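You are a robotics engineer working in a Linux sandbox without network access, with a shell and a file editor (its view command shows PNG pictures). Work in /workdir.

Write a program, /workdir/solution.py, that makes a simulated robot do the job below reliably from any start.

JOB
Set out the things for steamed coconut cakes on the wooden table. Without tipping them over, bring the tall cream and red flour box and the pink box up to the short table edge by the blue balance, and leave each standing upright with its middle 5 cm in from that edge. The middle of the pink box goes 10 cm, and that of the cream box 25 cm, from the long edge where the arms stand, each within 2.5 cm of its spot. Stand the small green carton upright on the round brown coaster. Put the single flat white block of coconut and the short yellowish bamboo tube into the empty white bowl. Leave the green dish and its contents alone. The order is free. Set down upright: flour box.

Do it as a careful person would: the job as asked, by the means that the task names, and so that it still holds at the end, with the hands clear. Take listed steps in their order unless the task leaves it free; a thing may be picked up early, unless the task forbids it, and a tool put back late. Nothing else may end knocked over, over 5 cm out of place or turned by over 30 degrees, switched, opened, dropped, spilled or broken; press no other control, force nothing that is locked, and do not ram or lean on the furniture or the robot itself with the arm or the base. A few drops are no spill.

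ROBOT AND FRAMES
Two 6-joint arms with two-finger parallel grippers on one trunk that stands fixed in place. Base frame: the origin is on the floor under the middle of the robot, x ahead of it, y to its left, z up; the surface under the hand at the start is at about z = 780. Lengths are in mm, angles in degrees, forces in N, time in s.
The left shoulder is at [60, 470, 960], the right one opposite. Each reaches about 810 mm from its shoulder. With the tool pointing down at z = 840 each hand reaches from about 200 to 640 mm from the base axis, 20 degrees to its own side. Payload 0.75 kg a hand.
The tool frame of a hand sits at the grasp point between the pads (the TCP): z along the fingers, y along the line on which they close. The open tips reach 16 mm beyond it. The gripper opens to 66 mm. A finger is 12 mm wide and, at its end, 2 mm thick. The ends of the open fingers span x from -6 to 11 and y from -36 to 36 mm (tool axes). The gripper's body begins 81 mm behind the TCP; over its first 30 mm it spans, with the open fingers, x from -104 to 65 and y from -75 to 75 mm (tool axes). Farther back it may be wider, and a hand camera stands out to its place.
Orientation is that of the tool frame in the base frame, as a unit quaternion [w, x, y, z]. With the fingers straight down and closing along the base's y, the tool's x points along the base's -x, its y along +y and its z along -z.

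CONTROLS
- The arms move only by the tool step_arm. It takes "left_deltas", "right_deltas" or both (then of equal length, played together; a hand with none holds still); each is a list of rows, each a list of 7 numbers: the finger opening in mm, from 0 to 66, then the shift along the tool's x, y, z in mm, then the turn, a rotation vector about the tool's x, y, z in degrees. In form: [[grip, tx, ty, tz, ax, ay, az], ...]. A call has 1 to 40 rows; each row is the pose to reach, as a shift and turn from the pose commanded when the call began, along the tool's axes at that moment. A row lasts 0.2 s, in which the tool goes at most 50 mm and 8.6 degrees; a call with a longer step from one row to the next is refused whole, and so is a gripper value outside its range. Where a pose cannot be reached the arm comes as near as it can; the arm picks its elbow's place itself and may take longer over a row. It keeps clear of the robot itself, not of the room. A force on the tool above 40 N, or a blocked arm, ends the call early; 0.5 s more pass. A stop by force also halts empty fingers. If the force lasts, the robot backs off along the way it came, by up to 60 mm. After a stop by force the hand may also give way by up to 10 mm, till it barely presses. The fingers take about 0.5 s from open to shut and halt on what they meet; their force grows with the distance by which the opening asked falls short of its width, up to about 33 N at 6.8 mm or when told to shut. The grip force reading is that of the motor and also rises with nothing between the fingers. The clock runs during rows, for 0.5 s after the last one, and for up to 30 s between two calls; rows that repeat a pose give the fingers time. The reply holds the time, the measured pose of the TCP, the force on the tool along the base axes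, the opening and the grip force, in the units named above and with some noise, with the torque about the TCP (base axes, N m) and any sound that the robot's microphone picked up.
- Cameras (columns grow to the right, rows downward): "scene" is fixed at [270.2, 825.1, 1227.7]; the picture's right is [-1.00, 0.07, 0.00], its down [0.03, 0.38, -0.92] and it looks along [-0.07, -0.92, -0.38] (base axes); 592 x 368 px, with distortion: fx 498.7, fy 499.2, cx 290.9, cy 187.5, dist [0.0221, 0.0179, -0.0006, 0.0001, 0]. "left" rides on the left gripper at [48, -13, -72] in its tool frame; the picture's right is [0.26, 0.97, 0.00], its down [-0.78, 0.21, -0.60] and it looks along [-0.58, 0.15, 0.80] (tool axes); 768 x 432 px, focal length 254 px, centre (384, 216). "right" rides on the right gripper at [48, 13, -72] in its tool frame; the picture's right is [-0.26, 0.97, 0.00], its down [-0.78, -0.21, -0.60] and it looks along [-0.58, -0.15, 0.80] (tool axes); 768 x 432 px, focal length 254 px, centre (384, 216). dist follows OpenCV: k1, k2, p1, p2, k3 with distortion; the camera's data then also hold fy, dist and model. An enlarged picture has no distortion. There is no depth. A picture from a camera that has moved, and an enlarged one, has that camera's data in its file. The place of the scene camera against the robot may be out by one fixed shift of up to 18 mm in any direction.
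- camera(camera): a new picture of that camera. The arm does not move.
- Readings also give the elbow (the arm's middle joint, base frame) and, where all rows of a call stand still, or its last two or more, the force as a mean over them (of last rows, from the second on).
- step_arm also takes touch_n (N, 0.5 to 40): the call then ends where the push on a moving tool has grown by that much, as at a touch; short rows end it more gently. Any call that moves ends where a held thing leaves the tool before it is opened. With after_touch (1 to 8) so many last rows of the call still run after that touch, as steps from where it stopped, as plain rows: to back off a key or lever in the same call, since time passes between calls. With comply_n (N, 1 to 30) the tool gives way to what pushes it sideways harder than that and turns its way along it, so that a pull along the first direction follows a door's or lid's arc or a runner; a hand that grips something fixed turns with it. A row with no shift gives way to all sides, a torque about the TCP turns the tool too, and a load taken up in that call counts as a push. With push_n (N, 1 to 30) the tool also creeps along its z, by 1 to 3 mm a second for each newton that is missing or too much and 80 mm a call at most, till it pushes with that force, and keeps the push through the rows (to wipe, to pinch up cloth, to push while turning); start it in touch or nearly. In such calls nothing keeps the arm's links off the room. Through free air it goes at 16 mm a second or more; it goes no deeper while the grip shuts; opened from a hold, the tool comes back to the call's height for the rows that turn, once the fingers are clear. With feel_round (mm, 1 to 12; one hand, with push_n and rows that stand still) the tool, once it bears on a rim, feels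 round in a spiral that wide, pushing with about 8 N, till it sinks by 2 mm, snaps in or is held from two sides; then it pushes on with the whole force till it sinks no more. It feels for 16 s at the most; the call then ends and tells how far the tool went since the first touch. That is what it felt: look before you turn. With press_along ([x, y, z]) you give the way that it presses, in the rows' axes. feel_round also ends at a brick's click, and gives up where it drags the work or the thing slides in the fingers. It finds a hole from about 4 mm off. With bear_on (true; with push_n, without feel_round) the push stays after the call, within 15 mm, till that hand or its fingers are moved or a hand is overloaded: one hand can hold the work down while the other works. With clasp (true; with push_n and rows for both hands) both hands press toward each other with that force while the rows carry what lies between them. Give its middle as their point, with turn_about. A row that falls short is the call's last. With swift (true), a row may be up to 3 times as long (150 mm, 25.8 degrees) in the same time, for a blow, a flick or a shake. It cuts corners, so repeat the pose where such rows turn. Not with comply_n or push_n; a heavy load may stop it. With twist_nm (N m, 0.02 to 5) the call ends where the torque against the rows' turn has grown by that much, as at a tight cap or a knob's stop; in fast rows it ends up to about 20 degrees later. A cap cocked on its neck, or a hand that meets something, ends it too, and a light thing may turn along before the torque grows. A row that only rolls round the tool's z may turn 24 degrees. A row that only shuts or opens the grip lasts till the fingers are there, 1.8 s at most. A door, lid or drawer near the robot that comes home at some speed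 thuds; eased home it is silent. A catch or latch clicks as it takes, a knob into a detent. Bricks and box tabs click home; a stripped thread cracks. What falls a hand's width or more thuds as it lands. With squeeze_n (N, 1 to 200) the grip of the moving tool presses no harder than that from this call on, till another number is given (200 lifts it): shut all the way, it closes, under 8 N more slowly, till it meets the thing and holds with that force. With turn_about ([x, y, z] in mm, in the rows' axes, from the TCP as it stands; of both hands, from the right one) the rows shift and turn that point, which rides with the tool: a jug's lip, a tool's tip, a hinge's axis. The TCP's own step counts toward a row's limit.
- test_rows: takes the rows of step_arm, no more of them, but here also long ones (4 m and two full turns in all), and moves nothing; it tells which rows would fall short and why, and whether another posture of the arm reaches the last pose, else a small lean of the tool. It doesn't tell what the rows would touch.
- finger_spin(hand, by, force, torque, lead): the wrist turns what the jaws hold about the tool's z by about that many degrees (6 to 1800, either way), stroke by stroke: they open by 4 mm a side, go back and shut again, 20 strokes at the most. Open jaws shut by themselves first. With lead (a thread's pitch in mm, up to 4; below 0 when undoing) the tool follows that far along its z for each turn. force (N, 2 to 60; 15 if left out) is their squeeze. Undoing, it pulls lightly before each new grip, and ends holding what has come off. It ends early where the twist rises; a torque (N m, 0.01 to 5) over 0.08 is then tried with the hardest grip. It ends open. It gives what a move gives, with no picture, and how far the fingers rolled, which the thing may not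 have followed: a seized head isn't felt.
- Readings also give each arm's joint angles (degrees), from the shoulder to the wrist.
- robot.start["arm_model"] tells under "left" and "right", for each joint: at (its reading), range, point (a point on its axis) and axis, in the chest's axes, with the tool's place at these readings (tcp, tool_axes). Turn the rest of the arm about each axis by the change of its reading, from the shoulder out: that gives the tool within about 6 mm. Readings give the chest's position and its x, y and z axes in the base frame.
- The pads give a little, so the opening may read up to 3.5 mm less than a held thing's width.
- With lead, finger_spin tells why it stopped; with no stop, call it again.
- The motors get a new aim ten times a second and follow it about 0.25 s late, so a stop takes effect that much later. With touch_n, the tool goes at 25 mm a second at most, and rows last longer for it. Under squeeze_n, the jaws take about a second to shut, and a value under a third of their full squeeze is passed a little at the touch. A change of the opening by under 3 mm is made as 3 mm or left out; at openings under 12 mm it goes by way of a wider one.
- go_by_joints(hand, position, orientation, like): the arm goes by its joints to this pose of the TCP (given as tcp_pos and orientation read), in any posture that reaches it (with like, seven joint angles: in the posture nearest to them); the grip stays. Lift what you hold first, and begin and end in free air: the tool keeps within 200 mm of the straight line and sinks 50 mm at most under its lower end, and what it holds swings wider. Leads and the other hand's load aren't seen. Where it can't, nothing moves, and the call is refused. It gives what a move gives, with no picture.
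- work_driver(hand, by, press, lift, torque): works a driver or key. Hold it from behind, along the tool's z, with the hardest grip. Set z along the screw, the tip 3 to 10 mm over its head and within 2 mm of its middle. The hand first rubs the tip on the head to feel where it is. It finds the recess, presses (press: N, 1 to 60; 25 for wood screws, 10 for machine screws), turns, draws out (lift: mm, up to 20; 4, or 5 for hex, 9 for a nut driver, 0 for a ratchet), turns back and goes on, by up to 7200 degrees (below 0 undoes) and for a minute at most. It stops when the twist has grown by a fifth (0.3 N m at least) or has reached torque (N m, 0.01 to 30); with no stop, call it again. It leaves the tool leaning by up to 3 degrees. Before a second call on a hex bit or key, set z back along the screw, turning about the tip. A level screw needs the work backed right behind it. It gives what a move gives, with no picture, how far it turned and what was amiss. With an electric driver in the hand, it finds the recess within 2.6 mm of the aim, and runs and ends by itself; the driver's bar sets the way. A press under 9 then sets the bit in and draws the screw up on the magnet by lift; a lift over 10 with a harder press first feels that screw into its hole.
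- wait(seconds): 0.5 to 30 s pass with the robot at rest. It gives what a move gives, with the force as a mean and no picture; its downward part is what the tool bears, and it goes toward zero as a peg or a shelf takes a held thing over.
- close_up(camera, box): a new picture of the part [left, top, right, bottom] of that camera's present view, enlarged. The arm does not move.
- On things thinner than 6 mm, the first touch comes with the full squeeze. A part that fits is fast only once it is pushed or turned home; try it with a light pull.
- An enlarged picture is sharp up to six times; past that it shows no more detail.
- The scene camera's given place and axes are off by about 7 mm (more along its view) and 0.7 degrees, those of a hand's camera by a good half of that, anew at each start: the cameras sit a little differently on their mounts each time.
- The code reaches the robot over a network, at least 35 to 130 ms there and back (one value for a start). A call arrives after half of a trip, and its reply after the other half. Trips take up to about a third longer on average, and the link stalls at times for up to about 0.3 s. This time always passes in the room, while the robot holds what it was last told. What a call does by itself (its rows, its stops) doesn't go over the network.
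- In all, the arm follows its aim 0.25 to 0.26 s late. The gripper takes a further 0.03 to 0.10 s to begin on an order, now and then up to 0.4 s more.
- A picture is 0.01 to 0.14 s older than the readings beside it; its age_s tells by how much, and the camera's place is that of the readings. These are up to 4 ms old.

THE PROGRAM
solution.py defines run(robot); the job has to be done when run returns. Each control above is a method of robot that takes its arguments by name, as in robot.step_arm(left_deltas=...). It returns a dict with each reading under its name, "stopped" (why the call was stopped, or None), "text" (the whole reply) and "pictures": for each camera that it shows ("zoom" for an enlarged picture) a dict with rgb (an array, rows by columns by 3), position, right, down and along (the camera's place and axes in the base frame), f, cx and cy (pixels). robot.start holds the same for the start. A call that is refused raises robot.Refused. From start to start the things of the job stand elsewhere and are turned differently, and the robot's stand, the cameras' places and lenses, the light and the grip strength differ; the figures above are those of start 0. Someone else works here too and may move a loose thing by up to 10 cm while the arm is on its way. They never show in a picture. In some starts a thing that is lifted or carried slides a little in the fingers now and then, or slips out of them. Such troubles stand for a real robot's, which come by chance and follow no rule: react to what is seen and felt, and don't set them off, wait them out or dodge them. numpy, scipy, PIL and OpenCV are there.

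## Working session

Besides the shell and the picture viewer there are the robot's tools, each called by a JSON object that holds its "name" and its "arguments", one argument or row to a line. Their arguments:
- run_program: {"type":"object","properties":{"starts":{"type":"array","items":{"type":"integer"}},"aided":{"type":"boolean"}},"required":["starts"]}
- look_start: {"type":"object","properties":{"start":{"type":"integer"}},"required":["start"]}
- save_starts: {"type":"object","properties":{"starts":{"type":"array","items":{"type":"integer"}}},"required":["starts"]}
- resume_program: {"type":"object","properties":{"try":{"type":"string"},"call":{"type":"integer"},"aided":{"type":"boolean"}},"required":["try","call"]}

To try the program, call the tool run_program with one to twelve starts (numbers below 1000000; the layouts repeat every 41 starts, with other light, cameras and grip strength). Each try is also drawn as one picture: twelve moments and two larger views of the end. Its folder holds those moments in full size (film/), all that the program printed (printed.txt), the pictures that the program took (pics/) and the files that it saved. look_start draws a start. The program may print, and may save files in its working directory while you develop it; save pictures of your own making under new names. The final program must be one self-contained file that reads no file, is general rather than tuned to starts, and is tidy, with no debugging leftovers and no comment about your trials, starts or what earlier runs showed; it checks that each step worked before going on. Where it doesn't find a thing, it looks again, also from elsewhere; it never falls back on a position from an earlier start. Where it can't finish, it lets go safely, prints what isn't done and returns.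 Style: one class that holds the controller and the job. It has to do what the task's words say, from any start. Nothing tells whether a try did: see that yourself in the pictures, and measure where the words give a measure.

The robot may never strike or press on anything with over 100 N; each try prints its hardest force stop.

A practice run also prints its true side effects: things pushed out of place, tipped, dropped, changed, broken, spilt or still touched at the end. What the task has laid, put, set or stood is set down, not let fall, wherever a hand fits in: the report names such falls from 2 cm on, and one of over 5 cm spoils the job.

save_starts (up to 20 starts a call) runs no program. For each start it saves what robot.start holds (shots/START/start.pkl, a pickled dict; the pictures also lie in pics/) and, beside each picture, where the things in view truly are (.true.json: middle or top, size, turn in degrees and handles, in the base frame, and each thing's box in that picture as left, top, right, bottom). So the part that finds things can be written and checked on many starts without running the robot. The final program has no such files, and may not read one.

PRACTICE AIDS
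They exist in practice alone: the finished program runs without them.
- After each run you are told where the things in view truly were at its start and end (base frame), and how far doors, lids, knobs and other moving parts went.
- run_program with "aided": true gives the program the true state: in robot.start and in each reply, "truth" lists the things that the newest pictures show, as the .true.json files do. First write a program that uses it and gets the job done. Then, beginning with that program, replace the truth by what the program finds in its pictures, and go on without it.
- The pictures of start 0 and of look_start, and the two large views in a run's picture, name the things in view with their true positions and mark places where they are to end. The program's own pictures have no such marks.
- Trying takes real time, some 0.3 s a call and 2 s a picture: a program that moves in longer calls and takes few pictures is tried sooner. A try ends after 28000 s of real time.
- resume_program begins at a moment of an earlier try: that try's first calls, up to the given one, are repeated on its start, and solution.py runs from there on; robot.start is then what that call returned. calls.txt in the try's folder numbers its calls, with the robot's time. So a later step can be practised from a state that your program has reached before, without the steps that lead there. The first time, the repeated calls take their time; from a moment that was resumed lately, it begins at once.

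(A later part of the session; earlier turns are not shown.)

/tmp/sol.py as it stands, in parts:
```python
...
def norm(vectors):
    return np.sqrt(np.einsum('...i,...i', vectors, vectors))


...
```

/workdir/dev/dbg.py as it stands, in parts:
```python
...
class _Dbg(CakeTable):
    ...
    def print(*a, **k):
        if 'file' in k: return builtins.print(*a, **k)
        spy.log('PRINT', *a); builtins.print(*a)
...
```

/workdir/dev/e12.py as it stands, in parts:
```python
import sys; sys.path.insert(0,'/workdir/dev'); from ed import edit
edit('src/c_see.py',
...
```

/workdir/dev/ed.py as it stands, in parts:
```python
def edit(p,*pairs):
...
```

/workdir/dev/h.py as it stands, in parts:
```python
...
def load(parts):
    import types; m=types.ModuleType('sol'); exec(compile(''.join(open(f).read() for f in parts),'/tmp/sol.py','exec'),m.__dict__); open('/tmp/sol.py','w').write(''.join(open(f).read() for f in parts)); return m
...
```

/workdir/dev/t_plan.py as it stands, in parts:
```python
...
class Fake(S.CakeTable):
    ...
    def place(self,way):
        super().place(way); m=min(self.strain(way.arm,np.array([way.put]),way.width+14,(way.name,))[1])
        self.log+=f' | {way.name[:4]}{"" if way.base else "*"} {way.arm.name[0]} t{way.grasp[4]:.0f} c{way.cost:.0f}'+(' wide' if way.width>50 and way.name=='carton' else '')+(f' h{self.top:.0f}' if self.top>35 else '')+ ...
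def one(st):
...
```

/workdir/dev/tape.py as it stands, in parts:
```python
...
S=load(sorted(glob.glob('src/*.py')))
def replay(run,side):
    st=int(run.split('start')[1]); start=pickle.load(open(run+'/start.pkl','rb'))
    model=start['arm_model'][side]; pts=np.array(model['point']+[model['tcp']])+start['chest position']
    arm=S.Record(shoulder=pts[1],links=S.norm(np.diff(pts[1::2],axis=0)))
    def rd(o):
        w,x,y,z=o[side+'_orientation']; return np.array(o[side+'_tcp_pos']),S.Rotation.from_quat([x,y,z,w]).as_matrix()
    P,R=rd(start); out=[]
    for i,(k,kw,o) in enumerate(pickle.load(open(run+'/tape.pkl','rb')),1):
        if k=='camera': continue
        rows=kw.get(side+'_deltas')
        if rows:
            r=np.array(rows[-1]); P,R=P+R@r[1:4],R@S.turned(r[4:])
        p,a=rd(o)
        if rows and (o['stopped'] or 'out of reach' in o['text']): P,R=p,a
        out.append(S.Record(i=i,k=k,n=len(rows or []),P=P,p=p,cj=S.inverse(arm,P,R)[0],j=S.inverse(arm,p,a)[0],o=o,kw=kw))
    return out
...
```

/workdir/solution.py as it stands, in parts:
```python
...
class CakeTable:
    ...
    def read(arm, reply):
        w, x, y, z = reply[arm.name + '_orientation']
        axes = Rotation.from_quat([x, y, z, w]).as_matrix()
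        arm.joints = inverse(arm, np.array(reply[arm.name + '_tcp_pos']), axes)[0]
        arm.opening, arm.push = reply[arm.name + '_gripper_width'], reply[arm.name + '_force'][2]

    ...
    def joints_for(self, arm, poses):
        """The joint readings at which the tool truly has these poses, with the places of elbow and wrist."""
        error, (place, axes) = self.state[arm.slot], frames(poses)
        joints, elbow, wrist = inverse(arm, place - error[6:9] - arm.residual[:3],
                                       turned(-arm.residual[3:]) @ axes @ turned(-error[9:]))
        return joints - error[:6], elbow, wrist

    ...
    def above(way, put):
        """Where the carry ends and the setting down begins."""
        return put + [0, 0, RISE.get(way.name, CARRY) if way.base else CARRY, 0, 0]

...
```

{"name": "run_program", "arguments": {
  "starts": [275,276,277,278,279,280,281,282,283,284,285,286]
}}

```text
start 275: the program ran to its end; ended at 278 s after 227 calls; force stops 0; side effects: none; picture: runs/025_start275/film.png
truly, at the start (base frame, mm): jelly powder box middle [287.0, -53.0, 845.0], turned 0.0 degrees; rice flour box middle [494.0, -225.0, 870.0], turned 0.0 degrees; coconut milk carton middle [628.0, 88.0, 835.0], turned -3.0 degrees; coaster middle [423.0, -98.0, 783.0], turned 161.0 degrees; coconut piece middle [312.0, 331.0, 788.0], turned -21.0 degrees; egg bowl middle [395.0, 139.0, 816.0], turned 171.0 degrees; bamboo tube middle [231.0, 107.0, 815.0], turned -60.0 degrees; balance weight plate middle [510.0, -450.0, 861.0], turned to 0.0 degrees (shut 0.0, open 12.0); balance beam middle [620.0, -450.0, 832.0], turned to -0.0 degrees (shut 0.0, open 7.0); market balance middle [620.0, -450.0, 802.0],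 turned 0.0 degrees; balance goods pan middle [730.0, -450.0, 885.0], turned to 0.0 degrees (shut 0.0, open 12.0)
truly, at the end (base frame, mm): jelly powder box middle [300.0, -248.0, 845.0], turned 0.0 degrees; wooden table top [625.0, 450.0, 780.0], turned 0.0 degrees; rice flour box middle [446.0, -247.0, 870.0], turned 0.0 degrees; coconut milk carton middle [421.0, -97.0, 841.0], turned -32.0 degrees; coaster middle [423.0, -98.0, 783.0], turned 161.0 degrees; coconut piece middle [396.0, 139.0, 803.0], turned -21.0 degrees; egg bowl middle [395.0, 139.0, 816.0], turned 171.0 degrees; bamboo tube middle [395.0, 139.0, 846.0], turned -60.0 degrees; balance weight plate middle [510.0, -450.0, 861.0], turned to 0.0 degrees (shut 0.0, open 12.0); dumpling middle [450.0, 470.0, 799.0], turned 0.0 degrees; dumpling tray middle [430.0, 530.0, 796.0], turned 0.0 degrees
truly, parts that move: balance weight plate turns from 0 (shut) to 12 (open) degrees: 0 at the start, 0 to 0 on the way, 0 at the end; balance beam turns from 0 (shut) to 7 (open) degrees: -0 at the start, -0 to -0 on the way, -0 at the end; balance goods pan turns from 0 (shut) to 12 (open) degrees: 0 at the start, 0 to 0 on the way, 0 at the end; tea urn tap turns from 0 (shut) to 55 (open) degrees: -0 at the start, -0 to -0 on the way, -0 at the end
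All is set out.

start 276: the program ran to its end; ended at 275 s after 227 calls; force stops 0; side effects: none; picture: runs/025_start276/film.png
truly, at the start (base frame, mm): jelly powder box middle [278.0, -225.0, 845.0], turned 0.0 degrees; wooden table top [625.0, 350.0, 780.0], turned 0.0 degrees; rice flour box middle [547.0, -239.0, 870.0], turned 0.0 degrees; coconut milk carton middle [557.0, -155.0, 835.0], turned 130.0 degrees; coaster middle [251.0, -82.0, 783.0], turned 94.0 degrees; coconut piece middle [285.0, 213.0, 788.0], turned 164.0 degrees; egg bowl middle [422.0, 48.0, 816.0], turned -2.0 degrees; bamboo tube middle [299.0, 47.0, 815.0], turned 16.0 degrees; dumpling middle [390.0, 300.0, 799.0], turned 0.0 degrees; dumpling middle [323.0, 326.0, 801.0], turned -13.0 degrees; tempeh slice middle [610.0, 114.0, 791.0], turned 0.0 degrees; balance weight plate middle [510.0, -550.0, 861.0], turned to 0.0 degrees (shut 0.0, open 12.0); tempeh slice middle [610.0, 150.0, 791.0], turned 0.0 degrees; tempeh dish middle [610.0, 150.0, 795.0], turned 0.0 degrees; dumpling tray middle [370.0, 360.0, 796.0], turned 0.0 degrees; dumpling middle [428.0, 360.0, 801.0], turned -22.0 degrees
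truly, at the end (base frame, mm): jelly powder box middle [299.0, -350.0, 845.0], turned 0.0 degrees; wooden table top [625.0, 350.0, 780.0], turned 0.0 degrees; rice flour box middle [450.0, -349.0, 870.0], turned 0.0 degrees; coconut milk carton middle [251.0, -83.0, 841.0], turned 130.0 degrees; coaster middle [251.0, -82.0, 783.0], turned 94.0 degrees; coconut piece middle [422.0, 48.0, 803.0], turned 153.0 degrees; egg bowl middle [422.0, 48.0, 816.0], turned -1.0 degrees; bamboo tube middle [423.0, 47.0, 846.0], turned 16.0 degrees; dumpling middle [323.0, 326.0, 801.0], turned -13.0 degrees; dumpling middle [324.0, 394.0, 801.0], turned 85.0 degrees; dumpling middle [390.0, 300.0, 799.0], turned 0.0 degrees; dumpling tray middle [370.0, 360.0, 796.0], turned 0.0 degrees; dumpling middle [387.0, 410.0, 799.0], turned -28.0 degrees; dumpling middle [428.0, 360.0, 801.0], turned -22.0 degrees; balance weight plate middle [510.0, -550.0, 861.0], turned to 0.0 degrees (shut 0.0, open 12.0)
truly, parts that move: balance weight plate turns from 0 (shut) to 12 (open) degrees: 0 at the start, 0 to 0 on the way, 0 at the end; balance beam turns from 0 (shut) to 7 (open) degrees: -0 at the start, -0 to -0 on the way, -0 at the end; balance goods pan turns from 0 (shut) to 12 (open) degrees: 0 at the start, 0 to 0 on the way, 0 at the end
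Trouble: something has been moved.
All is set out.

start 277: the program ran to its end; ended at 265 s after 222 calls; force stops 0; side effects: none; picture: runs/025_start277/film.png
truly, at the start (base frame, mm): jelly powder box middle [365.0, -274.0, 845.0], turned 0.0 degrees; wooden table top [675.0, 300.0, 780.0], turned 0.0 degrees; rice flour box middle [526.0, -326.0, 870.0], turned 0.0 degrees; coconut milk carton middle [624.0, -51.0, 835.0], turned 57.0 degrees; coaster middle [420.0, -72.0, 783.0], turned -12.0 degrees; coconut piece middle [435.0, 200.0, 788.0], turned 179.0 degrees; egg bowl middle [490.0, 90.0, 816.0], turned 0.0 degrees; bamboo tube middle [313.0, -43.0, 815.0], turned 34.0 degrees
truly, at the end (base frame, mm): jelly powder box middle [347.0, -398.0, 845.0], turned 0.0 degrees; wooden table top [675.0, 300.0, 780.0], turned 0.0 degrees; rice flour box middle [497.0, -400.0, 870.0], turned 0.0 degrees; coconut milk carton middle [421.0, -73.0, 841.0], turned 73.0 degrees; coaster middle [420.0, -72.0, 783.0], turned -12.0 degrees; coconut piece middle [488.0, 88.0, 803.0], turned -165.0 degrees; egg bowl middle [490.0, 90.0, 816.0], turned 0.0 degrees; bamboo tube middle [489.0, 89.0, 846.0], turned 36.0 degrees
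truly, parts that move: balance weight plate turns from 0 (shut) to 12 (open) degrees: 0 at the start, 0 to 0 on the way, 0 at the end; balance beam turns from 0 (shut) to 7 (open) degrees: -0 at the start, -0 to -0 on the way, -0 at the end; balance goods pan turns from 0 (shut) to 12 (open) degrees: 0 at the start, 0 to 0 on the way, 0 at the end; tea urn tap turns from 0 (shut) to 55 (open) degrees: -0 at the start, -0 to -0 on the way, -0 at the end
All is set out.

start 278: the program ran to its end; ended at 250 s after 216 calls; force stops 0; side effects: none; picture: runs/025_start278/film.png
truly, at the start (base frame, mm): jelly powder box middle [338.0, -275.0, 845.0], turned 0.0 degrees; rice flour box middle [485.0, -354.0, 870.0], turned 0.0 degrees; coconut milk carton middle [579.0, -83.0, 835.0], turned -107.0 degrees; coaster middle [463.0, -150.0, 783.0], turned -2.0 degrees; coconut piece middle [522.0, 254.0, 788.0], turned 122.0 degrees; egg bowl middle [433.0, 24.0, 816.0], turned 93.0 degrees; bamboo tube middle [287.0, -6.0, 815.0], turned 167.0 degrees; balance weight plate middle [510.0, -550.0, 861.0], turned to 0.0 degrees (shut 0.0, open 12.0)
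truly, at the end (base frame, mm): jelly powder box middle [300.0, -349.0, 845.0], turned 0.0 degrees; rice flour box middle [451.0, -349.0, 870.0], turned 0.0 degrees; coconut milk carton middle [460.0, -149.0, 841.0], turned -78.0 degrees; coaster middle [463.0, -150.0, 783.0], turned -2.0 degrees; coconut piece middle [435.0, 20.0, 803.0], turned 121.0 degrees; egg bowl middle [433.0, 24.0, 816.0], turned 93.0 degrees; bamboo tube middle [432.0, 24.0, 846.0], turned 167.0 degrees; dumpling middle [401.0, 396.0, 801.0], turned -13.0 degrees; dumpling middle [468.0, 370.0, 799.0], turned 0.0 degrees; dumpling tray middle [448.0, 430.0, 796.0], turned 0.0 degrees; balance weight plate middle [510.0, -550.0, 861.0], turned to 0.0 degrees (shut 0.0, open 12.0)
truly, parts that move: balance weight plate turns from 0 (shut) to 12 (open) degrees: 0 at the start, 0 to 0 on the way, 0 at the end; balance beam turns from 0 (shut) to 7 (open) degrees: -0 at the start, -0 to -0 on the way, -0 at the end; balance goods pan turns from 0 (shut) to 12 (open) degrees: 0 at the start, 0 to 0 on the way, 0 at the end
All is set out.

start 279: the program ran to its end; ended at 313 s after 277 calls; force stops 0; side effects: none; picture: runs/025_start279/film.png
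truly, at the start (base frame, mm): jelly powder box middle [294.0, -323.0, 845.0], turned 0.0 degrees; rice flour box middle [549.0, -382.0, 870.0], turned 0.0 degrees; coconut milk carton middle [540.0, -159.0, 835.0], turned -76.0 degrees; coaster middle [423.0, -189.0, 783.0], turned -47.0 degrees; coconut piece middle [508.0, 97.0, 788.0], turned 4.0 degrees; egg bowl middle [490.0, -27.0, 816.0], turned 0.0 degrees; bamboo tube middle [326.0, -137.0, 815.0], turned -86.0 degrees; dumpling middle [437.0, 353.0, 799.0], turned -28.0 degrees; dumpling middle [374.0, 337.0, 801.0], turned 85.0 degrees; bread slice middle [420.0, 630.0, 787.0]; dumpling tray middle [420.0, 303.0, 796.0], turned 0.0 degrees; dumpling middle [478.0, 303.0, 801.0], turned -22.0 degrees; dumpling middle [373.0, 269.0, 801.0], turned -13.0 degrees; dumpling middle [440.0, 243.0, 799.0], turned 0.0 degrees; coffee bean bowl middle [680.0, 580.0, 811.0], turned 0.0 degrees
truly, at the end (base frame, mm): jelly powder box middle [347.0, -399.0, 845.0], turned 0.0 degrees; rice flour box middle [495.0, -397.0, 870.0], turned 0.0 degrees; coconut milk carton middle [423.0, -188.0, 841.0], turned -107.0 degrees; coaster middle [423.0, -188.0, 783.0], turned -47.0 degrees; coconut piece middle [489.0, -26.0, 803.0], turned 33.0 degrees; egg bowl middle [489.0, -24.0, 816.0], turned 0.0 degrees; bamboo tube middle [490.0, -24.0, 846.0], turned -77.0 degrees; dumpling middle [374.0, 337.0, 801.0], turned 85.0 degrees; dumpling middle [373.0, 269.0, 801.0], turned -13.0 degrees; dumpling middle [437.0, 353.0, 799.0], turned -28.0 degrees; dumpling tray middle [420.0, 303.0, 796.0], turned 0.0 degrees; dumpling middle [440.0, 243.0, 799.0], turned 0.0 degrees; dumpling middle [478.0, 303.0, 801.0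], turned -22.0 degrees
truly, parts that move: balance weight plate turns from 0 (shut) to 12 (open) degrees: 0 at the start, 0 to 0 on the way, 0 at the end; balance beam turns from 0 (shut) to 7 (open) degrees: -0 at the start, -0 to -0 on the way, -0 at the end; balance goods pan turns from 0 (shut) to 12 (open) degrees: 0 at the start, 0 to 0 on the way, 0 at the end
Trouble: the left hand is held up.
All is set out.

start 280: the program ran to its end; ended at 252 s after 212 calls; force stops 0; side effects: none; picture: runs/025_start280/film.png
truly, at the start (base frame, mm): jelly powder box middle [275.0, -366.0, 845.0], turned 0.0 degrees; wooden table top [625.0, 350.0, 780.0], turned 0.0 degrees; rice flour box middle [462.0, -287.0, 870.0], turned 0.0 degrees; coconut milk carton middle [584.0, -212.0, 835.0], turned 114.0 degrees; coaster middle [393.0, -178.0, 783.0], turned -152.0 degrees; coconut piece middle [345.0, 133.0, 788.0], turned -10.0 degrees; egg bowl middle [367.0, -7.0, 816.0], turned -104.0 degrees; bamboo tube middle [240.0, 21.0, 815.0], turned 1.0 degrees; dumpling middle [387.0, 365.0, 799.0], turned -28.0 degrees; dumpling middle [324.0, 349.0, 801.0], turned 85.0 degrees; dumpling middle [428.0, 315.0, 801.0], turned -22.0 degrees; dumpling tray middle [370.0, 315.0, 796.0], turned 0.0 degrees; dumpling middle [323.0, 281.0, 801.0], turned -13.0 degrees; dumpling middle [390.0, 255.0, 799.0], turned 0.0 degrees; bread slice middle [370.0, 680.0, 787.0]; coffee bean bowl middle [630.0, 630.0, 811.0], turned 0.0 degrees
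truly, at the end (base frame, mm): jelly powder box middle [301.0, -350.0, 845.0], turned 0.0 degrees; wooden table top [625.0, 350.0, 780.0], turned 0.0 degrees; rice flour box middle [447.0, -349.0, 870.0], turned 0.0 degrees; coconut milk carton middle [392.0, -177.0, 841.0], turned 100.0 degrees; coaster middle [393.0, -178.0, 783.0], turned -152.0 degrees; coconut piece middle [369.0, -10.0, 803.0], turned -22.0 degrees; egg bowl middle [367.0, -7.0, 816.0], turned -104.0 degrees; bamboo tube middle [367.0, -7.0, 846.0], turned 0.0 degrees; dumpling middle [324.0, 349.0, 801.0], turned 85.0 degrees; dumpling middle [323.0, 281.0, 801.0], turned -13.0 degrees; dumpling middle [387.0, 365.0, 799.0], turned -28.0 degrees; dumpling tray middle [370.0, 315.0, 796.0], turned 0.0 degrees; dumpling middle [390.0, 255.0, 799.0], turned 0.0 degrees; dumpling middle [428.0, 315.0, 801.0], turned -22.0 degrees; balance weight plate middle [510.0, -550.0, 861.0], turned to 0.0 degrees (shut 0.0, open 12.0)
truly, parts that move: balance weight plate turns from 0 (shut) to 12 (open) degrees: 0 at the start, 0 to 0 on the way, 0 at the end; balance beam turns from 0 (shut) to 7 (open) degrees: -0 at the start, -0 to -0 on the way, -0 at the end; balance goods pan turns from 0 (shut) to 12 (open) degrees: 0 at the start, 0 to 0 on the way, 0 at the end
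Trouble: something has been moved.
All is set out.

start 281: the program ran to its end; ended at 246 s after 211 calls; force stops 0; side effects: none; picture: runs/025_start281/film.png
truly, at the start (base frame, mm): jelly powder box middle [264.0, -225.0, 845.0], turned 0.0 degrees; wooden table top [625.0, 300.0, 780.0], turned 0.0 degrees; rice flour box middle [506.0, -339.0, 870.0], turned 0.0 degrees; coconut milk carton middle [526.0, -196.0, 835.0], turned 102.0 degrees; coaster middle [382.0, -156.0, 783.0], turned -174.0 degrees; coconut piece middle [405.0, 170.0, 788.0], turned -61.0 degrees; egg bowl middle [440.0, 4.0, 816.0], turned 0.0 degrees; bamboo tube middle [254.0, 48.0, 815.0], turned -58.0 degrees; dumpling middle [390.0, 274.0, 799.0], turned 0.0 degrees; dumpling middle [323.0, 300.0, 801.0], turned -13.0 degrees; tempeh slice middle [610.0, 88.0, 791.0], turned 0.0 degrees; tempeh slice middle [610.0, 124.0, 791.0], turned 0.0 degrees; tempeh dish middle [610.0, 124.0, 795.0], turned 0.0 degrees; dumpling tray middle [370.0, 334.0, 796.0], turned 0.0 degrees; dumpling middle [428.0, 334.0, 801.0], turned -22.0 degrees; tempeh slice middle [610.0, 160.0, 791.0], turned 0.0 degrees
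truly, at the end (base frame, mm): jelly powder box middle [300.0, -399.0, 845.0], turned 0.0 degrees; wooden table top [625.0, 300.0, 780.0], turned 0.0 degrees; rice flour box middle [450.0, -397.0, 870.0], turned 1.0 degrees; coconut milk carton middle [381.0, -156.0, 841.0], turned 101.0 degrees; coaster middle [382.0, -156.0, 783.0], turned -174.0 degrees; coconut piece middle [440.0, 1.0, 803.0], turned -60.0 degrees; egg bowl middle [440.0, 4.0, 816.0], turned 0.0 degrees; bamboo tube middle [439.0, 2.0, 846.0], turned -59.0 degrees; dumpling middle [324.0, 368.0, 801.0], turned 85.0 degrees; dumpling middle [323.0, 300.0, 801.0], turned -13.0 degrees; dumpling middle [387.0, 384.0, 799.0], turned -28.0 degrees; dumpling tray middle [370.0, 334.0, 796.0], turned 0.0 degrees; dumpling middle [390.0, 274.0, 799.0], turned 0.0 degrees; dumpling middle [428.0, 334.0, 801.0], turned -22.0 degrees
truly, parts that move: balance weight plate turns from 0 (shut) to 12 (open) degrees: 0 at the start, 0 to 0 on the way, 0 at the end; balance beam turns from 0 (shut) to 7 (open) degrees: -0 at the start, -0 to -0 on the way, -0 at the end; balance goods pan turns from 0 (shut) to 12 (open) degrees: 0 at the start, 0 to 0 on the way, 0 at the end
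All is set out.

start 282: the program ran to its end; ended at 252 s after 208 calls; force stops 0; side effects: none; picture: runs/025_start282/film.png
truly, at the start (base frame, mm): jelly powder box middle [348.0, -378.0, 845.0], turned 0.0 degrees; rice flour box middle [515.0, -368.0, 870.0], turned 0.0 degrees; coconut milk carton middle [467.0, -169.0, 835.0], turned -177.0 degrees; coaster middle [365.0, -86.0, 783.0], turned -36.0 degrees; coconut piece middle [292.0, 229.0, 788.0], turned -18.0 degrees; egg bowl middle [440.0, 61.0, 816.0], turned 0.0 degrees; bamboo tube middle [285.0, 43.0, 815.0], turned 72.0 degrees; dumpling middle [390.0, 331.0, 799.0], turned 0.0 degrees; balance weight plate middle [510.0, -550.0, 861.0], turned to 0.0 degrees (shut 0.0, open 12.0); dumpling middle [323.0, 357.0, 801.0], turned -13.0 degrees; tempeh slice middle [610.0, 145.0, 791.0], turned 0.0 degrees; tempeh slice middle [610.0, 181.0, 791.0], turned 0.0 degrees; tempeh dish middle [610.0, 181.0, 795.0], turned 0.0 degrees
truly, at the end (base frame, mm): jelly powder box middle [301.0, -349.0, 845.0], turned 0.0 degrees; rice flour box middle [450.0, -349.0, 870.0], turned 0.0 degrees; coconut milk carton middle [365.0, -87.0, 841.0], turned -163.0 degrees; coaster middle [365.0, -86.0, 783.0], turned -36.0 degrees; coconut piece middle [442.0, 58.0, 803.0], turned -18.0 degrees; egg bowl middle [440.0, 61.0, 816.0], turned 0.0 degrees; bamboo tube middle [440.0, 59.0, 846.0], turned 68.0 degrees; dumpling tray middle [370.0, 391.0, 796.0], turned 0.0 degrees; balance weight plate middle [510.0, -550.0, 861.0], turned to 0.0 degrees (shut 0.0, open 12.0)
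truly, parts that move: balance weight plate turns from 0 (shut) to 12 (open) degrees: 0 at the start, 0 to 0 on the way, 0 at the end; balance beam turns from 0 (shut) to 7 (open) degrees: -0 at the start, -0 to -0 on the way, -0 at the end; balance goods pan turns from 0 (shut) to 12 (open) degrees: 0 at the start, 0 to 0 on the way, 0 at the end
All is set out.

start 283: the program ran to its end; ended at 266 s after 226 calls; force stops 0; side effects: none; picture: runs/025_start283/film.png
truly, at the start (base frame, mm): jelly powder box middle [260.0, -87.0, 845.0], turned 0.0 degrees; rice flour box middle [461.0, -250.0, 870.0], turned 0.0 degrees; coconut milk carton middle [569.0, -21.0, 835.0], turned -171.0 degrees; coaster middle [288.0, 7.0, 783.0], turned 74.0 degrees; coconut piece middle [306.0, 224.0, 788.0], turned 158.0 degrees; egg bowl middle [494.0, 150.0, 816.0], turned 0.0 degrees; bamboo tube middle [373.0, 121.0, 815.0], turned -170.0 degrees
truly, at the end (base frame, mm): jelly powder box middle [300.0, -298.0, 845.0], turned 0.0 degrees; wooden table top [625.0, 400.0, 780.0], turned 0.0 degrees; rice flour box middle [450.0, -300.0, 870.0], turned 0.0 degrees; coconut milk carton middle [288.0, 6.0, 841.0], turned -142.0 degrees; coaster middle [287.0, 7.0, 783.0], turned 74.0 degrees; coconut piece middle [493.0, 148.0, 803.0], turned 158.0 degrees; egg bowl middle [494.0, 150.0, 816.0], turned 0.0 degrees; bamboo tube middle [494.0, 150.0, 846.0], turned -179.0 degrees; dumpling middle [377.0, 446.0, 801.0], turned -13.0 degrees; dumpling middle [444.0, 420.0, 799.0], turned 0.0 degrees; dumpling middle [378.0, 514.0, 801.0], turned 85.0 degrees; dumpling tray middle [424.0, 480.0, 796.0], turned 0.0 degrees; balance weight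 plate middle [510.0, -500.0, 861.0], turned to 0.0 degrees (shut 0.0, open 12.0); dumpling middle [441.0, 530.0, 799.0], turned -28.0 degrees; dumpling middle [482.0, 480.0, 801.0], turned -22.0 degrees
truly, parts that move: balance weight plate turns from 0 (shut) to 12 (open) degrees: 0 at the start, 0 to 0 on the way, 0 at the end; balance beam turns from 0 (shut) to 7 (open) degrees: -0 at the start, -0 to -0 on the way, -0 at the end; balance goods pan turns from 0 (shut) to 12 (open) degrees: 0 at the start, 0 to 0 on the way, 0 at the end
All is set out.

start 284: the program ran to its end; ended at 262 s after 222 calls; force stops 0; side effects: none; picture: runs/025_start284/film.png
truly, at the start (base frame, mm): jelly powder box middle [363.0, -264.0, 845.0], turned 0.0 degrees; rice flour box middle [516.0, -201.0, 870.0], turned 0.0 degrees; coconut milk carton middle [539.0, -37.0, 835.0], turned 56.0 degrees; coaster middle [333.0, -93.0, 783.0], turned -93.0 degrees; coconut piece middle [534.0, 261.0, 788.0], turned 83.0 degrees; egg bowl middle [451.0, 101.0, 816.0], turned 168.0 degrees; bamboo tube middle [246.0, 93.0, 815.0], turned -156.0 degrees
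truly, at the end (base frame, mm): jelly powder box middle [299.0, -349.0, 845.0], turned 0.0 degrees; wooden table top [625.0, 350.0, 780.0], turned 0.0 degrees; rice flour box middle [450.0, -348.0, 870.0], turned 0.0 degrees; coconut milk carton middle [334.0, -92.0, 841.0], turned 55.0 degrees; coaster middle [333.0, -93.0, 783.0], turned -93.0 degrees; coconut piece middle [451.0, 101.0, 803.0], turned 98.0 degrees; egg bowl middle [451.0, 101.0, 816.0], turned 168.0 degrees; bamboo tube middle [449.0, 100.0, 846.0], turned -157.0 degrees; dumpling middle [406.0, 396.0, 801.0], turned -13.0 degrees; dumpling middle [473.0, 370.0, 799.0], turned 0.0 degrees; dumpling tray middle [453.0, 430.0, 796.0], turned 0.0 degrees; balance weight plate middle [510.0, -550.0, 861.0], turned to 0.0 degrees (shut 0.0, open 12.0)
truly, parts that move: balance weight plate turns from 0 (shut) to 12 (open) degrees: 0 at the start, 0 to 0 on the way, 0 at the end; balance beam turns from 0 (shut) to 7 (open) degrees: -0 at the start, -0 to -0 on the way, -0 at the end; balance goods pan turns from 0 (shut) to 12 (open) degrees: 0 at the start, 0 to 0 on the way, 0 at the end
All is set out.

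start 285: the program ran to its end; ended at 250 s after 206 calls; force stops 0; side effects: none; picture: runs/025_start285/film.png
truly, at the start (base frame, mm): jelly powder box middle [251.0, -273.0, 845.0], turned 0.0 degrees; rice flour box middle [408.0, -306.0, 870.0], turned 0.0 degrees; coconut milk carton middle [548.0, -123.0, 835.0], turned 178.0 degrees; coaster middle [345.0, -99.0, 783.0], turned -18.0 degrees; coconut piece middle [284.0, 184.0, 788.0], turned -63.0 degrees; egg bowl middle [405.0, 50.0, 816.0], turned 0.0 degrees; bamboo tube middle [272.0, 64.0, 815.0], turned 113.0 degrees; dumpling middle [352.0, 430.0, 799.0], turned -28.0 degrees; dumpling middle [393.0, 380.0, 801.0], turned -22.0 degrees; dumpling middle [289.0, 414.0, 801.0], turned 85.0 degrees; dumpling tray middle [335.0, 380.0, 796.0], turned 0.0 degrees; dumpling middle [355.0, 320.0, 799.0], turned 0.0 degrees; balance weight plate middle [510.0, -600.0, 861.0], turned to 0.0 degrees (shut 0.0, open 12.0); dumpling middle [288.0, 346.0, 801.0], turned -13.0 degrees; bread slice middle [370.0, 630.0, 787.0]; coffee bean bowl middle [630.0, 580.0, 811.0], turned 0.0 degrees
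truly, at the end (base frame, mm): jelly powder box middle [299.0, -397.0, 845.0], turned 0.0 degrees; wooden table top [625.0, 300.0, 780.0], turned 0.0 degrees; rice flour box middle [451.0, -399.0, 870.0], turned 0.0 degrees; coconut milk carton middle [344.0, -99.0, 841.0], turned -166.0 degrees; coaster middle [345.0, -99.0, 783.0], turned -18.0 degrees; coconut piece middle [406.0, 48.0, 803.0], turned -63.0 degrees; egg bowl middle [405.0, 50.0, 816.0], turned 0.0 degrees; bamboo tube middle [406.0, 50.0, 846.0], turned 112.0 degrees; dumpling middle [288.0, 346.0, 801.0], turned -13.0 degrees; dumpling middle [289.0, 414.0, 801.0], turned 85.0 degrees; dumpling middle [355.0, 320.0, 799.0], turned 0.0 degrees; dumpling tray middle [335.0, 380.0, 796.0], turned 0.0 degrees; dumpling middle [352.0, 430.0, 799.0], turned -28.0 degrees; dumpling middle [393.0, 380.0, 801.0], turned -22.0 degrees
truly, parts that move: balance weight plate turns from 0 (shut) to 12 (open) degrees: 0 at the start, 0 to 0 on the way, 0 at the end; balance beam turns from 0 (shut) to 7 (open) degrees: -0 at the start, -0 to -0 on the way, -0 at the end; balance goods pan turns from 0 (shut) to 12 (open) degrees: 0 at the start, 0 to 0 on the way, 0 at the end
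All is set out.

start 286: the program ran to its end; ended at 274 s after 228 calls; force stops 0; side effects: none; picture: runs/025_start286/film.png
truly, at the start (base frame, mm): jelly powder box middle [256.0, -327.0, 845.0], turned 0.0 degrees; wooden table top [625.0, 400.0, 780.0], turned 0.0 degrees; rice flour box middle [466.0, -321.0, 870.0], turned 0.0 degrees; coconut milk carton middle [560.0, -143.0, 835.0], turned -122.0 degrees; coaster middle [282.0, -126.0, 783.0], turned -31.0 degrees; coconut piece middle [240.0, 207.0, 788.0], turned -137.0 degrees; egg bowl middle [440.0, 37.0, 816.0], turned 0.0 degrees; bamboo tube middle [315.0, 2.0, 815.0], turned 126.0 degrees; balance weight plate middle [510.0, -500.0, 861.0], turned to 0.0 degrees (shut 0.0, open 12.0); dumpling middle [390.0, 307.0, 799.0], turned 0.0 degrees; dumpling middle [323.0, 333.0, 801.0], turned -13.0 degrees; tempeh slice middle [610.0, 121.0, 791.0], turned 0.0 degrees; tempeh slice middle [610.0, 157.0, 791.0], turned 0.0 degrees; tempeh dish middle [610.0, 157.0, 795.0], turned 0.0 degrees
truly, at the end (base frame, mm): jelly powder box middle [299.0, -299.0, 845.0], turned 0.0 degrees; wooden table top [625.0, 400.0, 780.0], turned 0.0 degrees; rice flour box middle [450.0, -299.0, 870.0], turned 0.0 degrees; coconut milk carton middle [281.0, -125.0, 841.0], turned -62.0 degrees; coaster middle [282.0, -126.0, 783.0], turned -31.0 degrees; coconut piece middle [437.0, 40.0, 803.0], turned -92.0 degrees; egg bowl middle [436.0, 38.0, 816.0], turned 0.0 degrees; bamboo tube middle [438.0, 38.0, 846.0], turned 109.0 degrees; dumpling middle [323.0, 333.0, 801.0], turned -13.0 degrees; dumpling middle [324.0, 401.0, 801.0], turned 85.0 degrees; dumpling middle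 [390.0, 307.0, 799.0], turned 0.0 degrees; dumpling tray middle [370.0, 367.0, 796.0], turned 0.0 degrees; dumpling middle [387.0, 417.0, 799.0], turned -28.0 degrees; dumpling middle [428.0, 367.0, 801.0], turned -22.0 degrees; balance weight plate middle [510.0, -500.0, 861.0], turned to 0.0 degrees (shut 0.0, open 12.0)
truly, parts that move: balance weight plate turns from 0 (shut) to 12 (open) degrees: 0 at the start, 0 to 0 on the way, 0 at the end; balance beam turns from 0 (shut) to 7 (open) degrees: -0 at the start, -0 to -0 on the way, -0 at the end; balance goods pan turns from 0 (shut) to 12 (open) degrees: 0 at the start, 0 to 0 on the way, 0 at the end
All is set out.
```

```bash
cd /workdir/runs/025_start279 && ls | head; wc -l calls.txt; sed -n '128,205p' calls.txt | cut -c1-140 | head -90; ls pics | head -100 | tr '\n' ' '
```

```text
calls.txt
film
film.png
pics
printed.txt
solution.py
277 calls.txt
128 143.2 s camera
129 150.7 s step_arm
130 152.3 s step_arm
131 153.3 s wait
132 153.4 s camera
133 155.2 s step_arm
134 156.2 s wait
135 156.3 s camera
136 158.1 s step_arm
137 159.1 s wait
138 159.1 s camera
139 160.5 s step_arm
140 161.6 s wait
141 161.6 s camera
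142 163.0 s step_arm
143 163.7 s step_arm
144 165.3 s step_arm
145 166.7 s step_arm
146 167.7 s wait
147 167.8 s camera
148 171.0 s step_arm
149 172.1 s wait
150 172.1 s camera
151 173.9 s step_arm
152 175.0 s wait
153 175.0 s camera
154 176.6 s step_arm
155 177.7 s wait
156 177.7 s camera
157 179.3 s step_arm
158 180.4 s wait
159 180.4 s camera
160 181.4 s step_arm
161 182.4 s step_arm
162 183.4 s wait
163 183.5 s camera
164 186.4 s step_arm
165 187.5 s wait
166 187.5 s camera
167 189.1 s step_arm
168 190.2 s wait
169 190.2 s camera
170 191.8 s step_arm
171 192.9 s wait
172 192.9 s camera
173 194.5 s step_arm
174 195.6 s wait
175 195.6 s camera
176 196.7 s step_arm
177 197.4 s step_arm
178 198.2 s step_arm
179 199.0 s step_arm
180 199.9 s step_arm
181 200.7 s step_arm
182 201.4 s step_arm
183 202.8 s step_arm
184 204.6 s step_arm
185 205.5 s step_arm
186 206.6 s wait
187 206.6 s camera
188 214.8 s step_arm
189 216.4 s step_arm
190 217.4 s wait
191 217.5 s camera
192 219.3 s step_arm
193 220.3 s wait
194 220.4 s camera
195 222.2 s step_arm
196 223.2 s wait
197 223.3 s camera
198 224.7 s step_arm
199 225.8 s wait
200 225.8 s camera
201 227.2 s step_arm
202 227.9 s step_arm
203 230.3 s step_arm
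204 231.7 s step_arm
205 232.7 s wait
000_left.json 000_left.png 000_right.json 000_right.png 000_scene.json 000_scene.png 006_left.json 006_left.png 009_left.json 009_left.png 013_left.json 013_left.png 016_left.json 016_left.png 020_right.json 020_right.png 023_right.json 023_right.png 027_right.json 027_right.png 030_right.json 030_right.png 034_right.json 034_right.png 037_right.json 037_right.png 044_right.json 044_right.png 048_right.json 048_right.png 051_right.json 051_right.png 068_right.json 068_right.png 071_right.json 071_right.png 075_right.json 075_right.png 079_right.json 079_right.png 087_right.json 087_right.png 090_right.json 090_right.png 105_right.json 105_right.png 109_right.json 109_right.png 112_right.json 112_right.png 116_right.json 116_right.png 119_right.json 119_right.png 126_right.json 126_right.png 130_right.json 130_right.png 133_right.json 133_right.png 149_right.json 149_right.png 154_left.json 154_left.png 157_left.json 157_left.png 161_left.json 161_left.png 164_left.json 164_left.png 171_left.json 171_left.png 174_left.json 174_left.png 177_left.json 177_left.png 181_left.json 181_left.png 184_left.json 184_left.png 188_left.json 188_left.png 192_left.json 192_left.png 195_left.json 195_left.png 198_left.json 198_left.png 201_left.json 201_left.png 214_left.json 214_left.png 219_right.json 219_right.png 222_right.json 222_right.png 225_right.json 225_right.png 228_right.json 228_right.png 
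```

View /workdir/runs/025_start279/film.png

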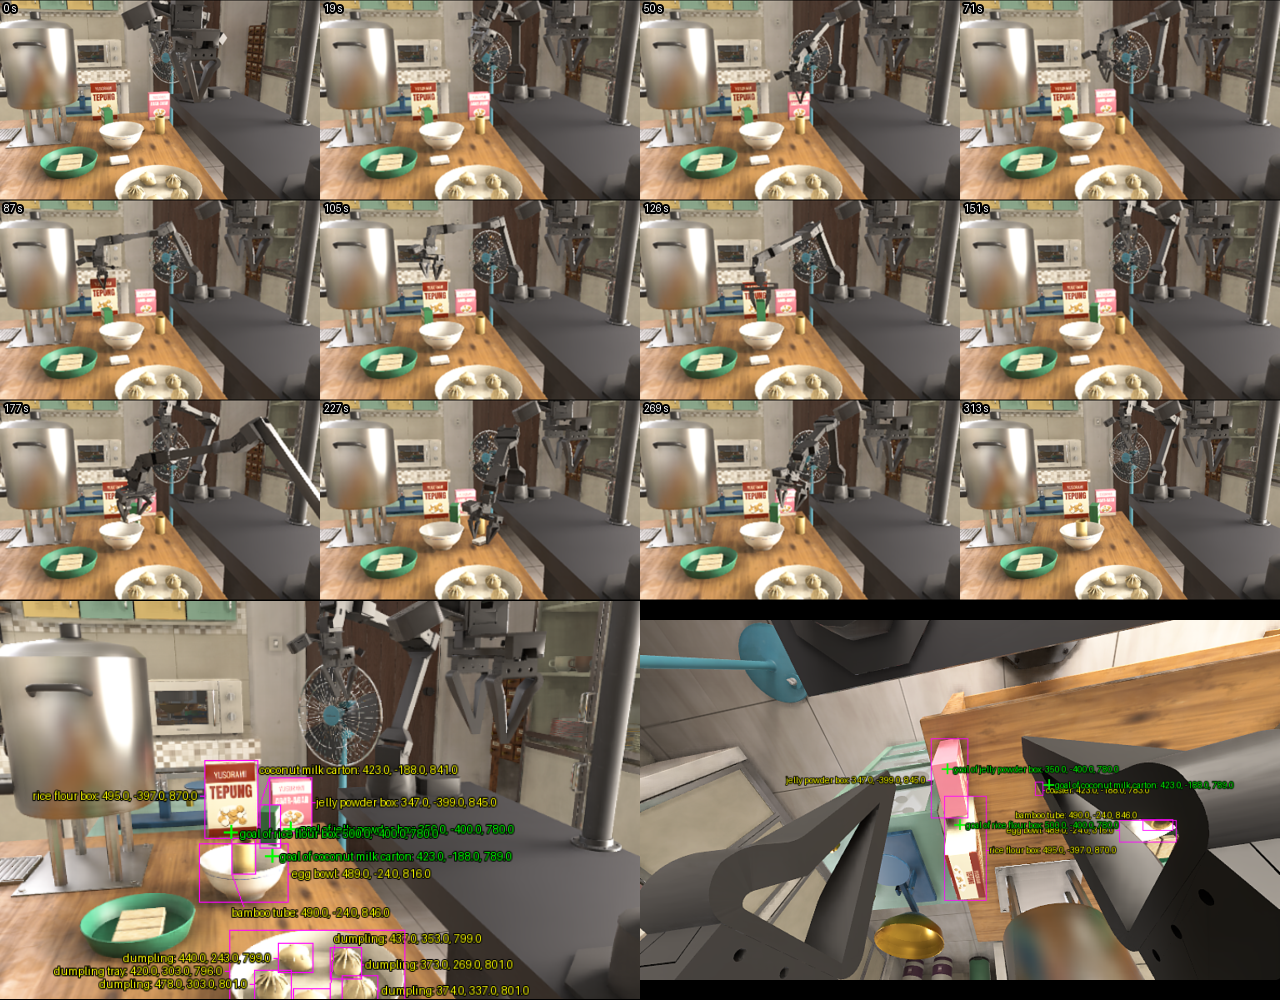

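```bash
cd /workdir && cat dev/mont.py | head -12; python3 - <<'E'
import json
for n in (171,174,177,181,184,188):
    d=json.load(open(f'/workdir/runs/025_start279/pics/{n}_left.json')); print(n,{k:d[k] for k in d if k in('position','along','clock','age_s')})
E
python3 dev/mont.py 2 runs/025_start279/pics/1{77,81,84,88}_left.png
```

```text
import sys,cv2,numpy as np
cols=int(sys.argv[1]); ims=[cv2.imread(f) for f in sys.argv[2:]]
h=max(i.shape[0] for i in ims); w=max(i.shape[1] for i in ims)
ims=[cv2.copyMakeBorder(i,0,h-i.shape[0],0,w-i.shape[1],0) for i in ims]
while len(ims)%cols: ims.append(ims[0]*0)
cv2.imwrite('/workdir/view/a.png',np.vstack([np.hstack(ims[i:i+cols]) for i in range(0,len(ims),cols)]))
171 {'position': [491.1, 167.3, 875.5], 'along': [0.2064, -0.7893, -0.5783], 'age_s': 0.048}
174 {'position': [444.9, 165.8, 937.6], 'along': [0.3474, -0.7352, -0.5822], 'age_s': 0.041}
177 {'position': [403.3, 125.1, 968.6], 'along': [0.5475, -0.6066, -0.5764], 'age_s': 0.039}
181 {'position': [407.6, 76.5, 967.2], 'along': [0.6172, -0.5418, -0.5706], 'age_s': 0.027}
184 {'position': [438.8, 24.6, 959.5], 'along': [0.5966, -0.5629, -0.5719], 'age_s': 0.045}
188 {'position': [437.1, 24.4, 934.5], 'along': [0.5851, -0.5369, -0.6078], 'age_s': 0.037}
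```

View /workdir/view/a.png

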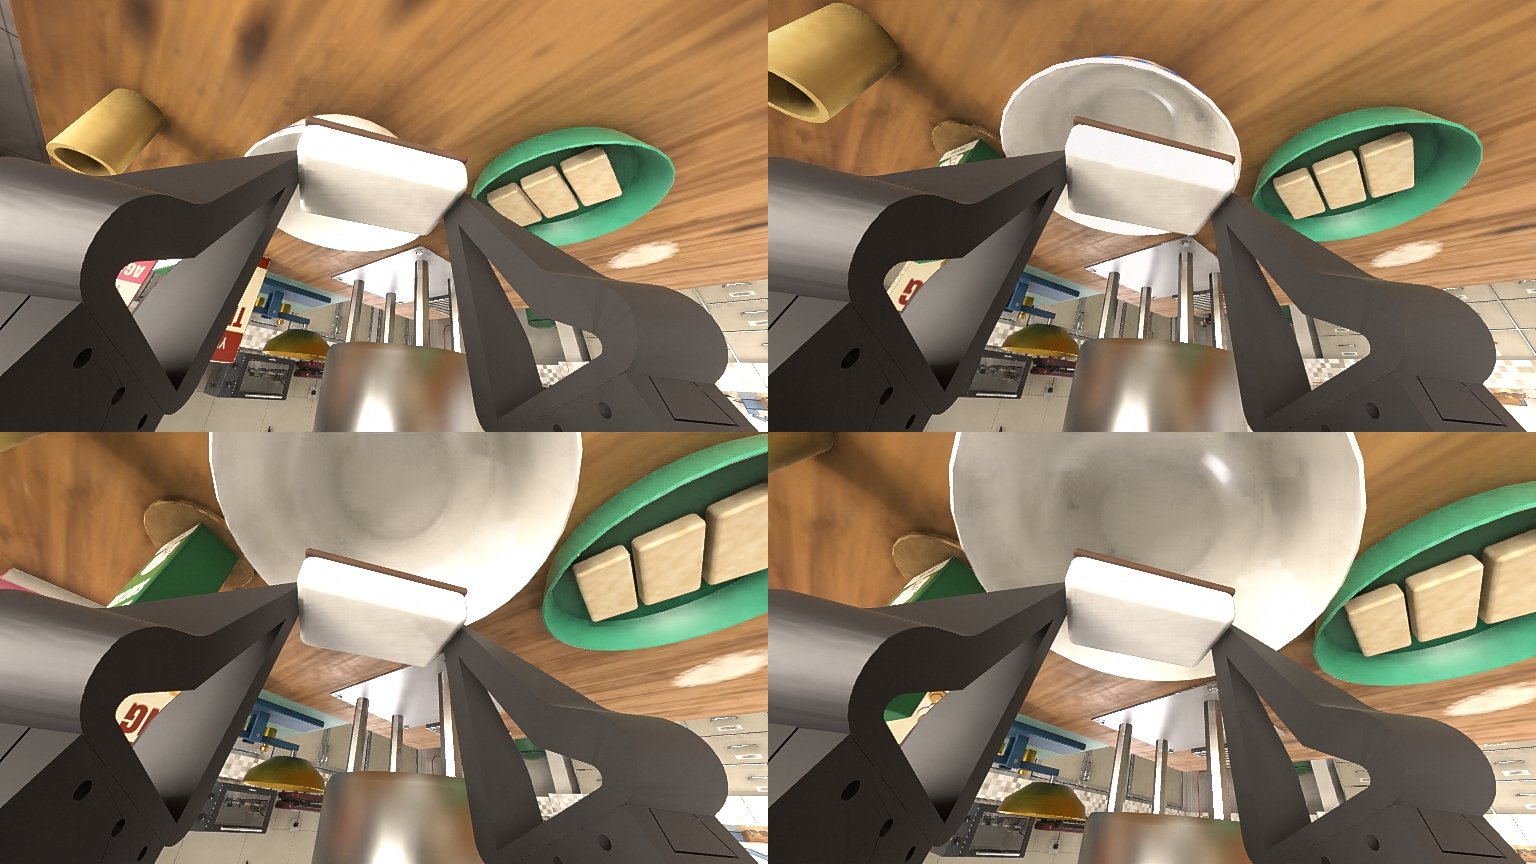

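```bash
cd /workdir && cat > /tmp/r.py <<'E'
import sys; sys.path.insert(0,'dev')
from tape import *
rows=[]; big=[]
for run in sorted(glob.glob('runs/02[0-4]_*')):
    start=pickle.load(open(run+'/start.pkl','rb'))
    for side in ('left','right'):
        m=start['arm_model'][side]; pts=np.array(m['point']+[m['tcp']]); L=S.norm(np.diff(pts[1::2],axis=0))
        es=[e for e in replay(run,side) if e.n]
        for e in es:
            r=np.sqrt(L[0]**2+L[1]**2+2*L[0]*L[1]*np.cos(np.radians(e.j[2])))
            rows.append((r,S.norm(np.array(e.o[side+'_force'])),abs((e.cj-e.j)[2]),abs((e.cj-e.j)[1])))
        rr=max(x[0] for x in rows[-len(es):])
        if rr>562: big.append((run[5:],side[0],round(rr)))
rows=np.array(rows); print(L)
for lo,hi in ((200,450),(450,500),(500,530),(530,550),(550,560),(560,570),(570,580),(580,620)):
    k=rows[(rows[:,0]>=lo)&(rows[:,0]<hi)]
    if len(k): print(lo,hi,len(k),'force p50/p95/max',np.percentile(k[:,1],[50,95,100]).round(0),'elbow lag',np.percentile(k[:,2],[50,95,100]).round(1),'shoulder',np.percentile(k[:,3],[50,95,100]).round(1))
print(big)
E
python3 /tmp/r.py
```

```text
[305.9 300.  199.7]
200 450 3786 force p50/p95/max [ 8. 17. 23.] elbow lag [0.4 0.8 1.4] shoulder [0.7 1.7 2.6]
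450 500 1232 force p50/p95/max [ 9. 21. 24.] elbow lag [0.4 1.  2. ] shoulder [0.8 2.3 2.8]
500 530 818 force p50/p95/max [10. 23. 28.] elbow lag [0.5 1.  2. ] shoulder [0.7 2.5 3. ]
530 550 664 force p50/p95/max [13. 26. 31.] elbow lag [0.5 1.2 2.1] shoulder [0.6 2.5 3.3]
550 560 436 force p50/p95/max [11. 27. 31.] elbow lag [0.5 1.2 2.7] shoulder [0.6 2.5 3.2]
560 570 442 force p50/p95/max [14. 28. 33.] elbow lag [0.4 1.3 2.2] shoulder [0.6 2.7 3.5]
570 580 260 force p50/p95/max [12. 31. 38.] elbow lag [0.4 1.3 3. ] shoulder [0.7 3.  3.5]
580 620 81 force p50/p95/max [28. 35. 38.] elbow lag [0.5 1.7 4. ] shoulder [0.9 3.4 3.5]
[('020_start212', 'l', 569), ('020_start212', 'r', 579), ('020_start217', 'l', 587), ('020_start217', 'r', 577), ('020_start218', 'l', 574), ('020_start219', 'l', 584), ('020_start219', 'r', 569), ('020_start220', 'l', 579), ('020_start220', 'r', 572), ('020_start221', 'l', 574), ('020_start221', 'r', 570), ('020_start222', 'l', 568), ('020_start222', 'r', 581), ('020_start223', 'l', 580), ('020_start224', 'l', 578), ('020_start225', 'l', 567), ('020_start225', 'r', 587), ('020_start226', 'l', 568), ('020_start226', 'r', 571), ('020_start227', 'l', 569), ('020_start227', 'r', 574), ('021_start228', 'l', 574), ('021_start228', 'r', 573), ('021_start229', 'l', 576), ('021_start230', 'l', 574), ('021_start231', 'l', 568), ('021_start231', 'r', 585), ('021_start232', 'l', 573), ('021_start232', 'r', 575), ('021_start233', 'l', 578), ('021_start234', 'l', 575), ('021_start234', 'r', 568), ('021_start235', 'l', 571), ('021_start236', 'l', 579), ('021_start236', 'r', 571), ('021_start237', 'l', 583), ('021_start237', 'r', 581), ('021_start238', 'l', 604), ('021_start238', 'r', 588), ('021_start239', 'l', 581), ('022_start234', 'l', 575), ('022_start234',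 'r', 567), ('022_start240', 'l', 588), ('022_start241', 'l', 575), ('022_start242', 'l', 570), ('022_start242', 'r', 582), ('022_start243', 'l', 569), ('022_start243', 'r', 573), ('022_start244', 'l', 568), ('022_start245', 'l', 583), ('022_start246', 'l', 567), ('022_start246', 'r', 564), ('022_start247', 'l', 566), ('022_start248', 'l', 570), ('022_start248', 'r', 584), ('022_start249', 'l', 578), ('022_start249', 'r', 581), ('022_start250', 'l', 569), ('022_start250', 'r', 580), ('023_start251', 'l', 595), ('023_start251', 'r', 580), ('023_start252', 'l', 596), ('023_start253', 'l', 569), ('023_start253', 'r', 581), ('023_start254', 'l', 567), ('023_start254', 'r', 570), ('023_start255', 'l', 568), ('023_start255', 'r', 578), ('023_start256', 'l', 568), ('023_start256', 'r', 566), ('023_start257', 'l', 591), ('023_start258', 'l', 584), ('023_start258', 'r', 576), ('023_start259', 'l', 579), ('023_start260', 'l', 589), ('023_start260', 'r', 570), ('023_start261', 'l', 587), ('023_start262', 'l', 570), ('023_start262', 'r', 571), ('024_start263', 'l', 569), ('024_start263', 'r', 582), ('024_start264', 'l', 580), ('024_start264', 'r', 581), ('024_start265', 'l', 591), ('024_start266', 'l', 569), ('024_start266', 'r', 588), ('024_start267', 'l', 569), ('024_start267', 'r', 573), ('024_start268', 'l', 572), ('024_start268', 'r', 570), ('024_start269', 'l', 569), ('024_start269', 'r', 573), ('024_start270', 'l', 573), ('024_start271', 'l', 577), ('024_start272', 'l', 567), ('024_start272', 'r', 587), ('024_start273', 'l', 571), ('024_start273', 'r', 572), ('024_start274', 'l', 583)]
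```

```bash
cd /workdir && cp solution.py /tmp/solution_v25.py && rm -rf src_old && cp -r src src_old && python3 - <<'E'
import sys; sys.path.insert(0,'/workdir/dev'); from ed import edit
edit('dev/t_plan.py',("""+(f' m{m:.0f}' if m<8 else '')""","""+(f' m{m:.0f}' if m<8 else '')+' R%.0f/%.0f'%tuple(S.norm(self.joints_for(way.arm,np.array([way.grasp+[0,0,24,0,0],self.above(way,way.put)]))[2]-way.arm.shoulder))"""))
E
timeout 560 python3 dev/t_plan.py > /tmp/plan0.txt 2>&1; cat > /tmp/s.py <<'E'
import re,sys,numpy as np
s=open(sys.argv[1]).read()
for n in ('pink','flou','cart','coco','tube'):
    r=np.array([[float(x) for x in m] for m in re.findall(n+r'\*? [lr] t(-?\d+) c(\d+)[^|]*? R(\d+)/(\d+)',s)])
    print(n,len(r),'tilt mean/max %.0f/%.0f'%(abs(r[:,0]).mean(),r[:,0].max()),'grasp reach',np.percentile(r[:,2],[50,90,100]).round(),'put reach',np.percentile(r[:,3],[50,90,100]).round(),'>570:',(r[:,2:].max(1)>570).sum(),'tight:',len(re.findall(n+r'[^|]* m-?\d',s)))
print('wide',s.count('wide'),'detours',s.count('*'),'undone',s.count("['"),'trouble',s.count('Trouble'),'lines',s.count('\n'))
E
python3 /tmp/s.py /tmp/plan0.txt
```

```text
pink 41 tilt mean/max 7/30 grasp reach [352. 440. 533.] put reach [291. 346. 367.] >570: 0 tight: 0
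flou 43 tilt mean/max 7/35 grasp reach [506. 549. 575.] put reach [442. 486. 489.] >570: 1 tight: 0
cart 41 tilt mean/max 28/55 grasp reach [562. 576. 577.] put reach [397. 496. 550.] >570: 14 tight: 0
coco 41 tilt mean/max 8/20 grasp reach [399. 557. 584.] put reach [549. 586. 603.] >570: 16 tight: 6
tube 41 tilt mean/max 8/20 grasp reach [462. 543. 559.] put reach [564. 580. 589.] >570: 12 tight: 0
wide 13 detours 1 undone 0 trouble 0 lines 41
```

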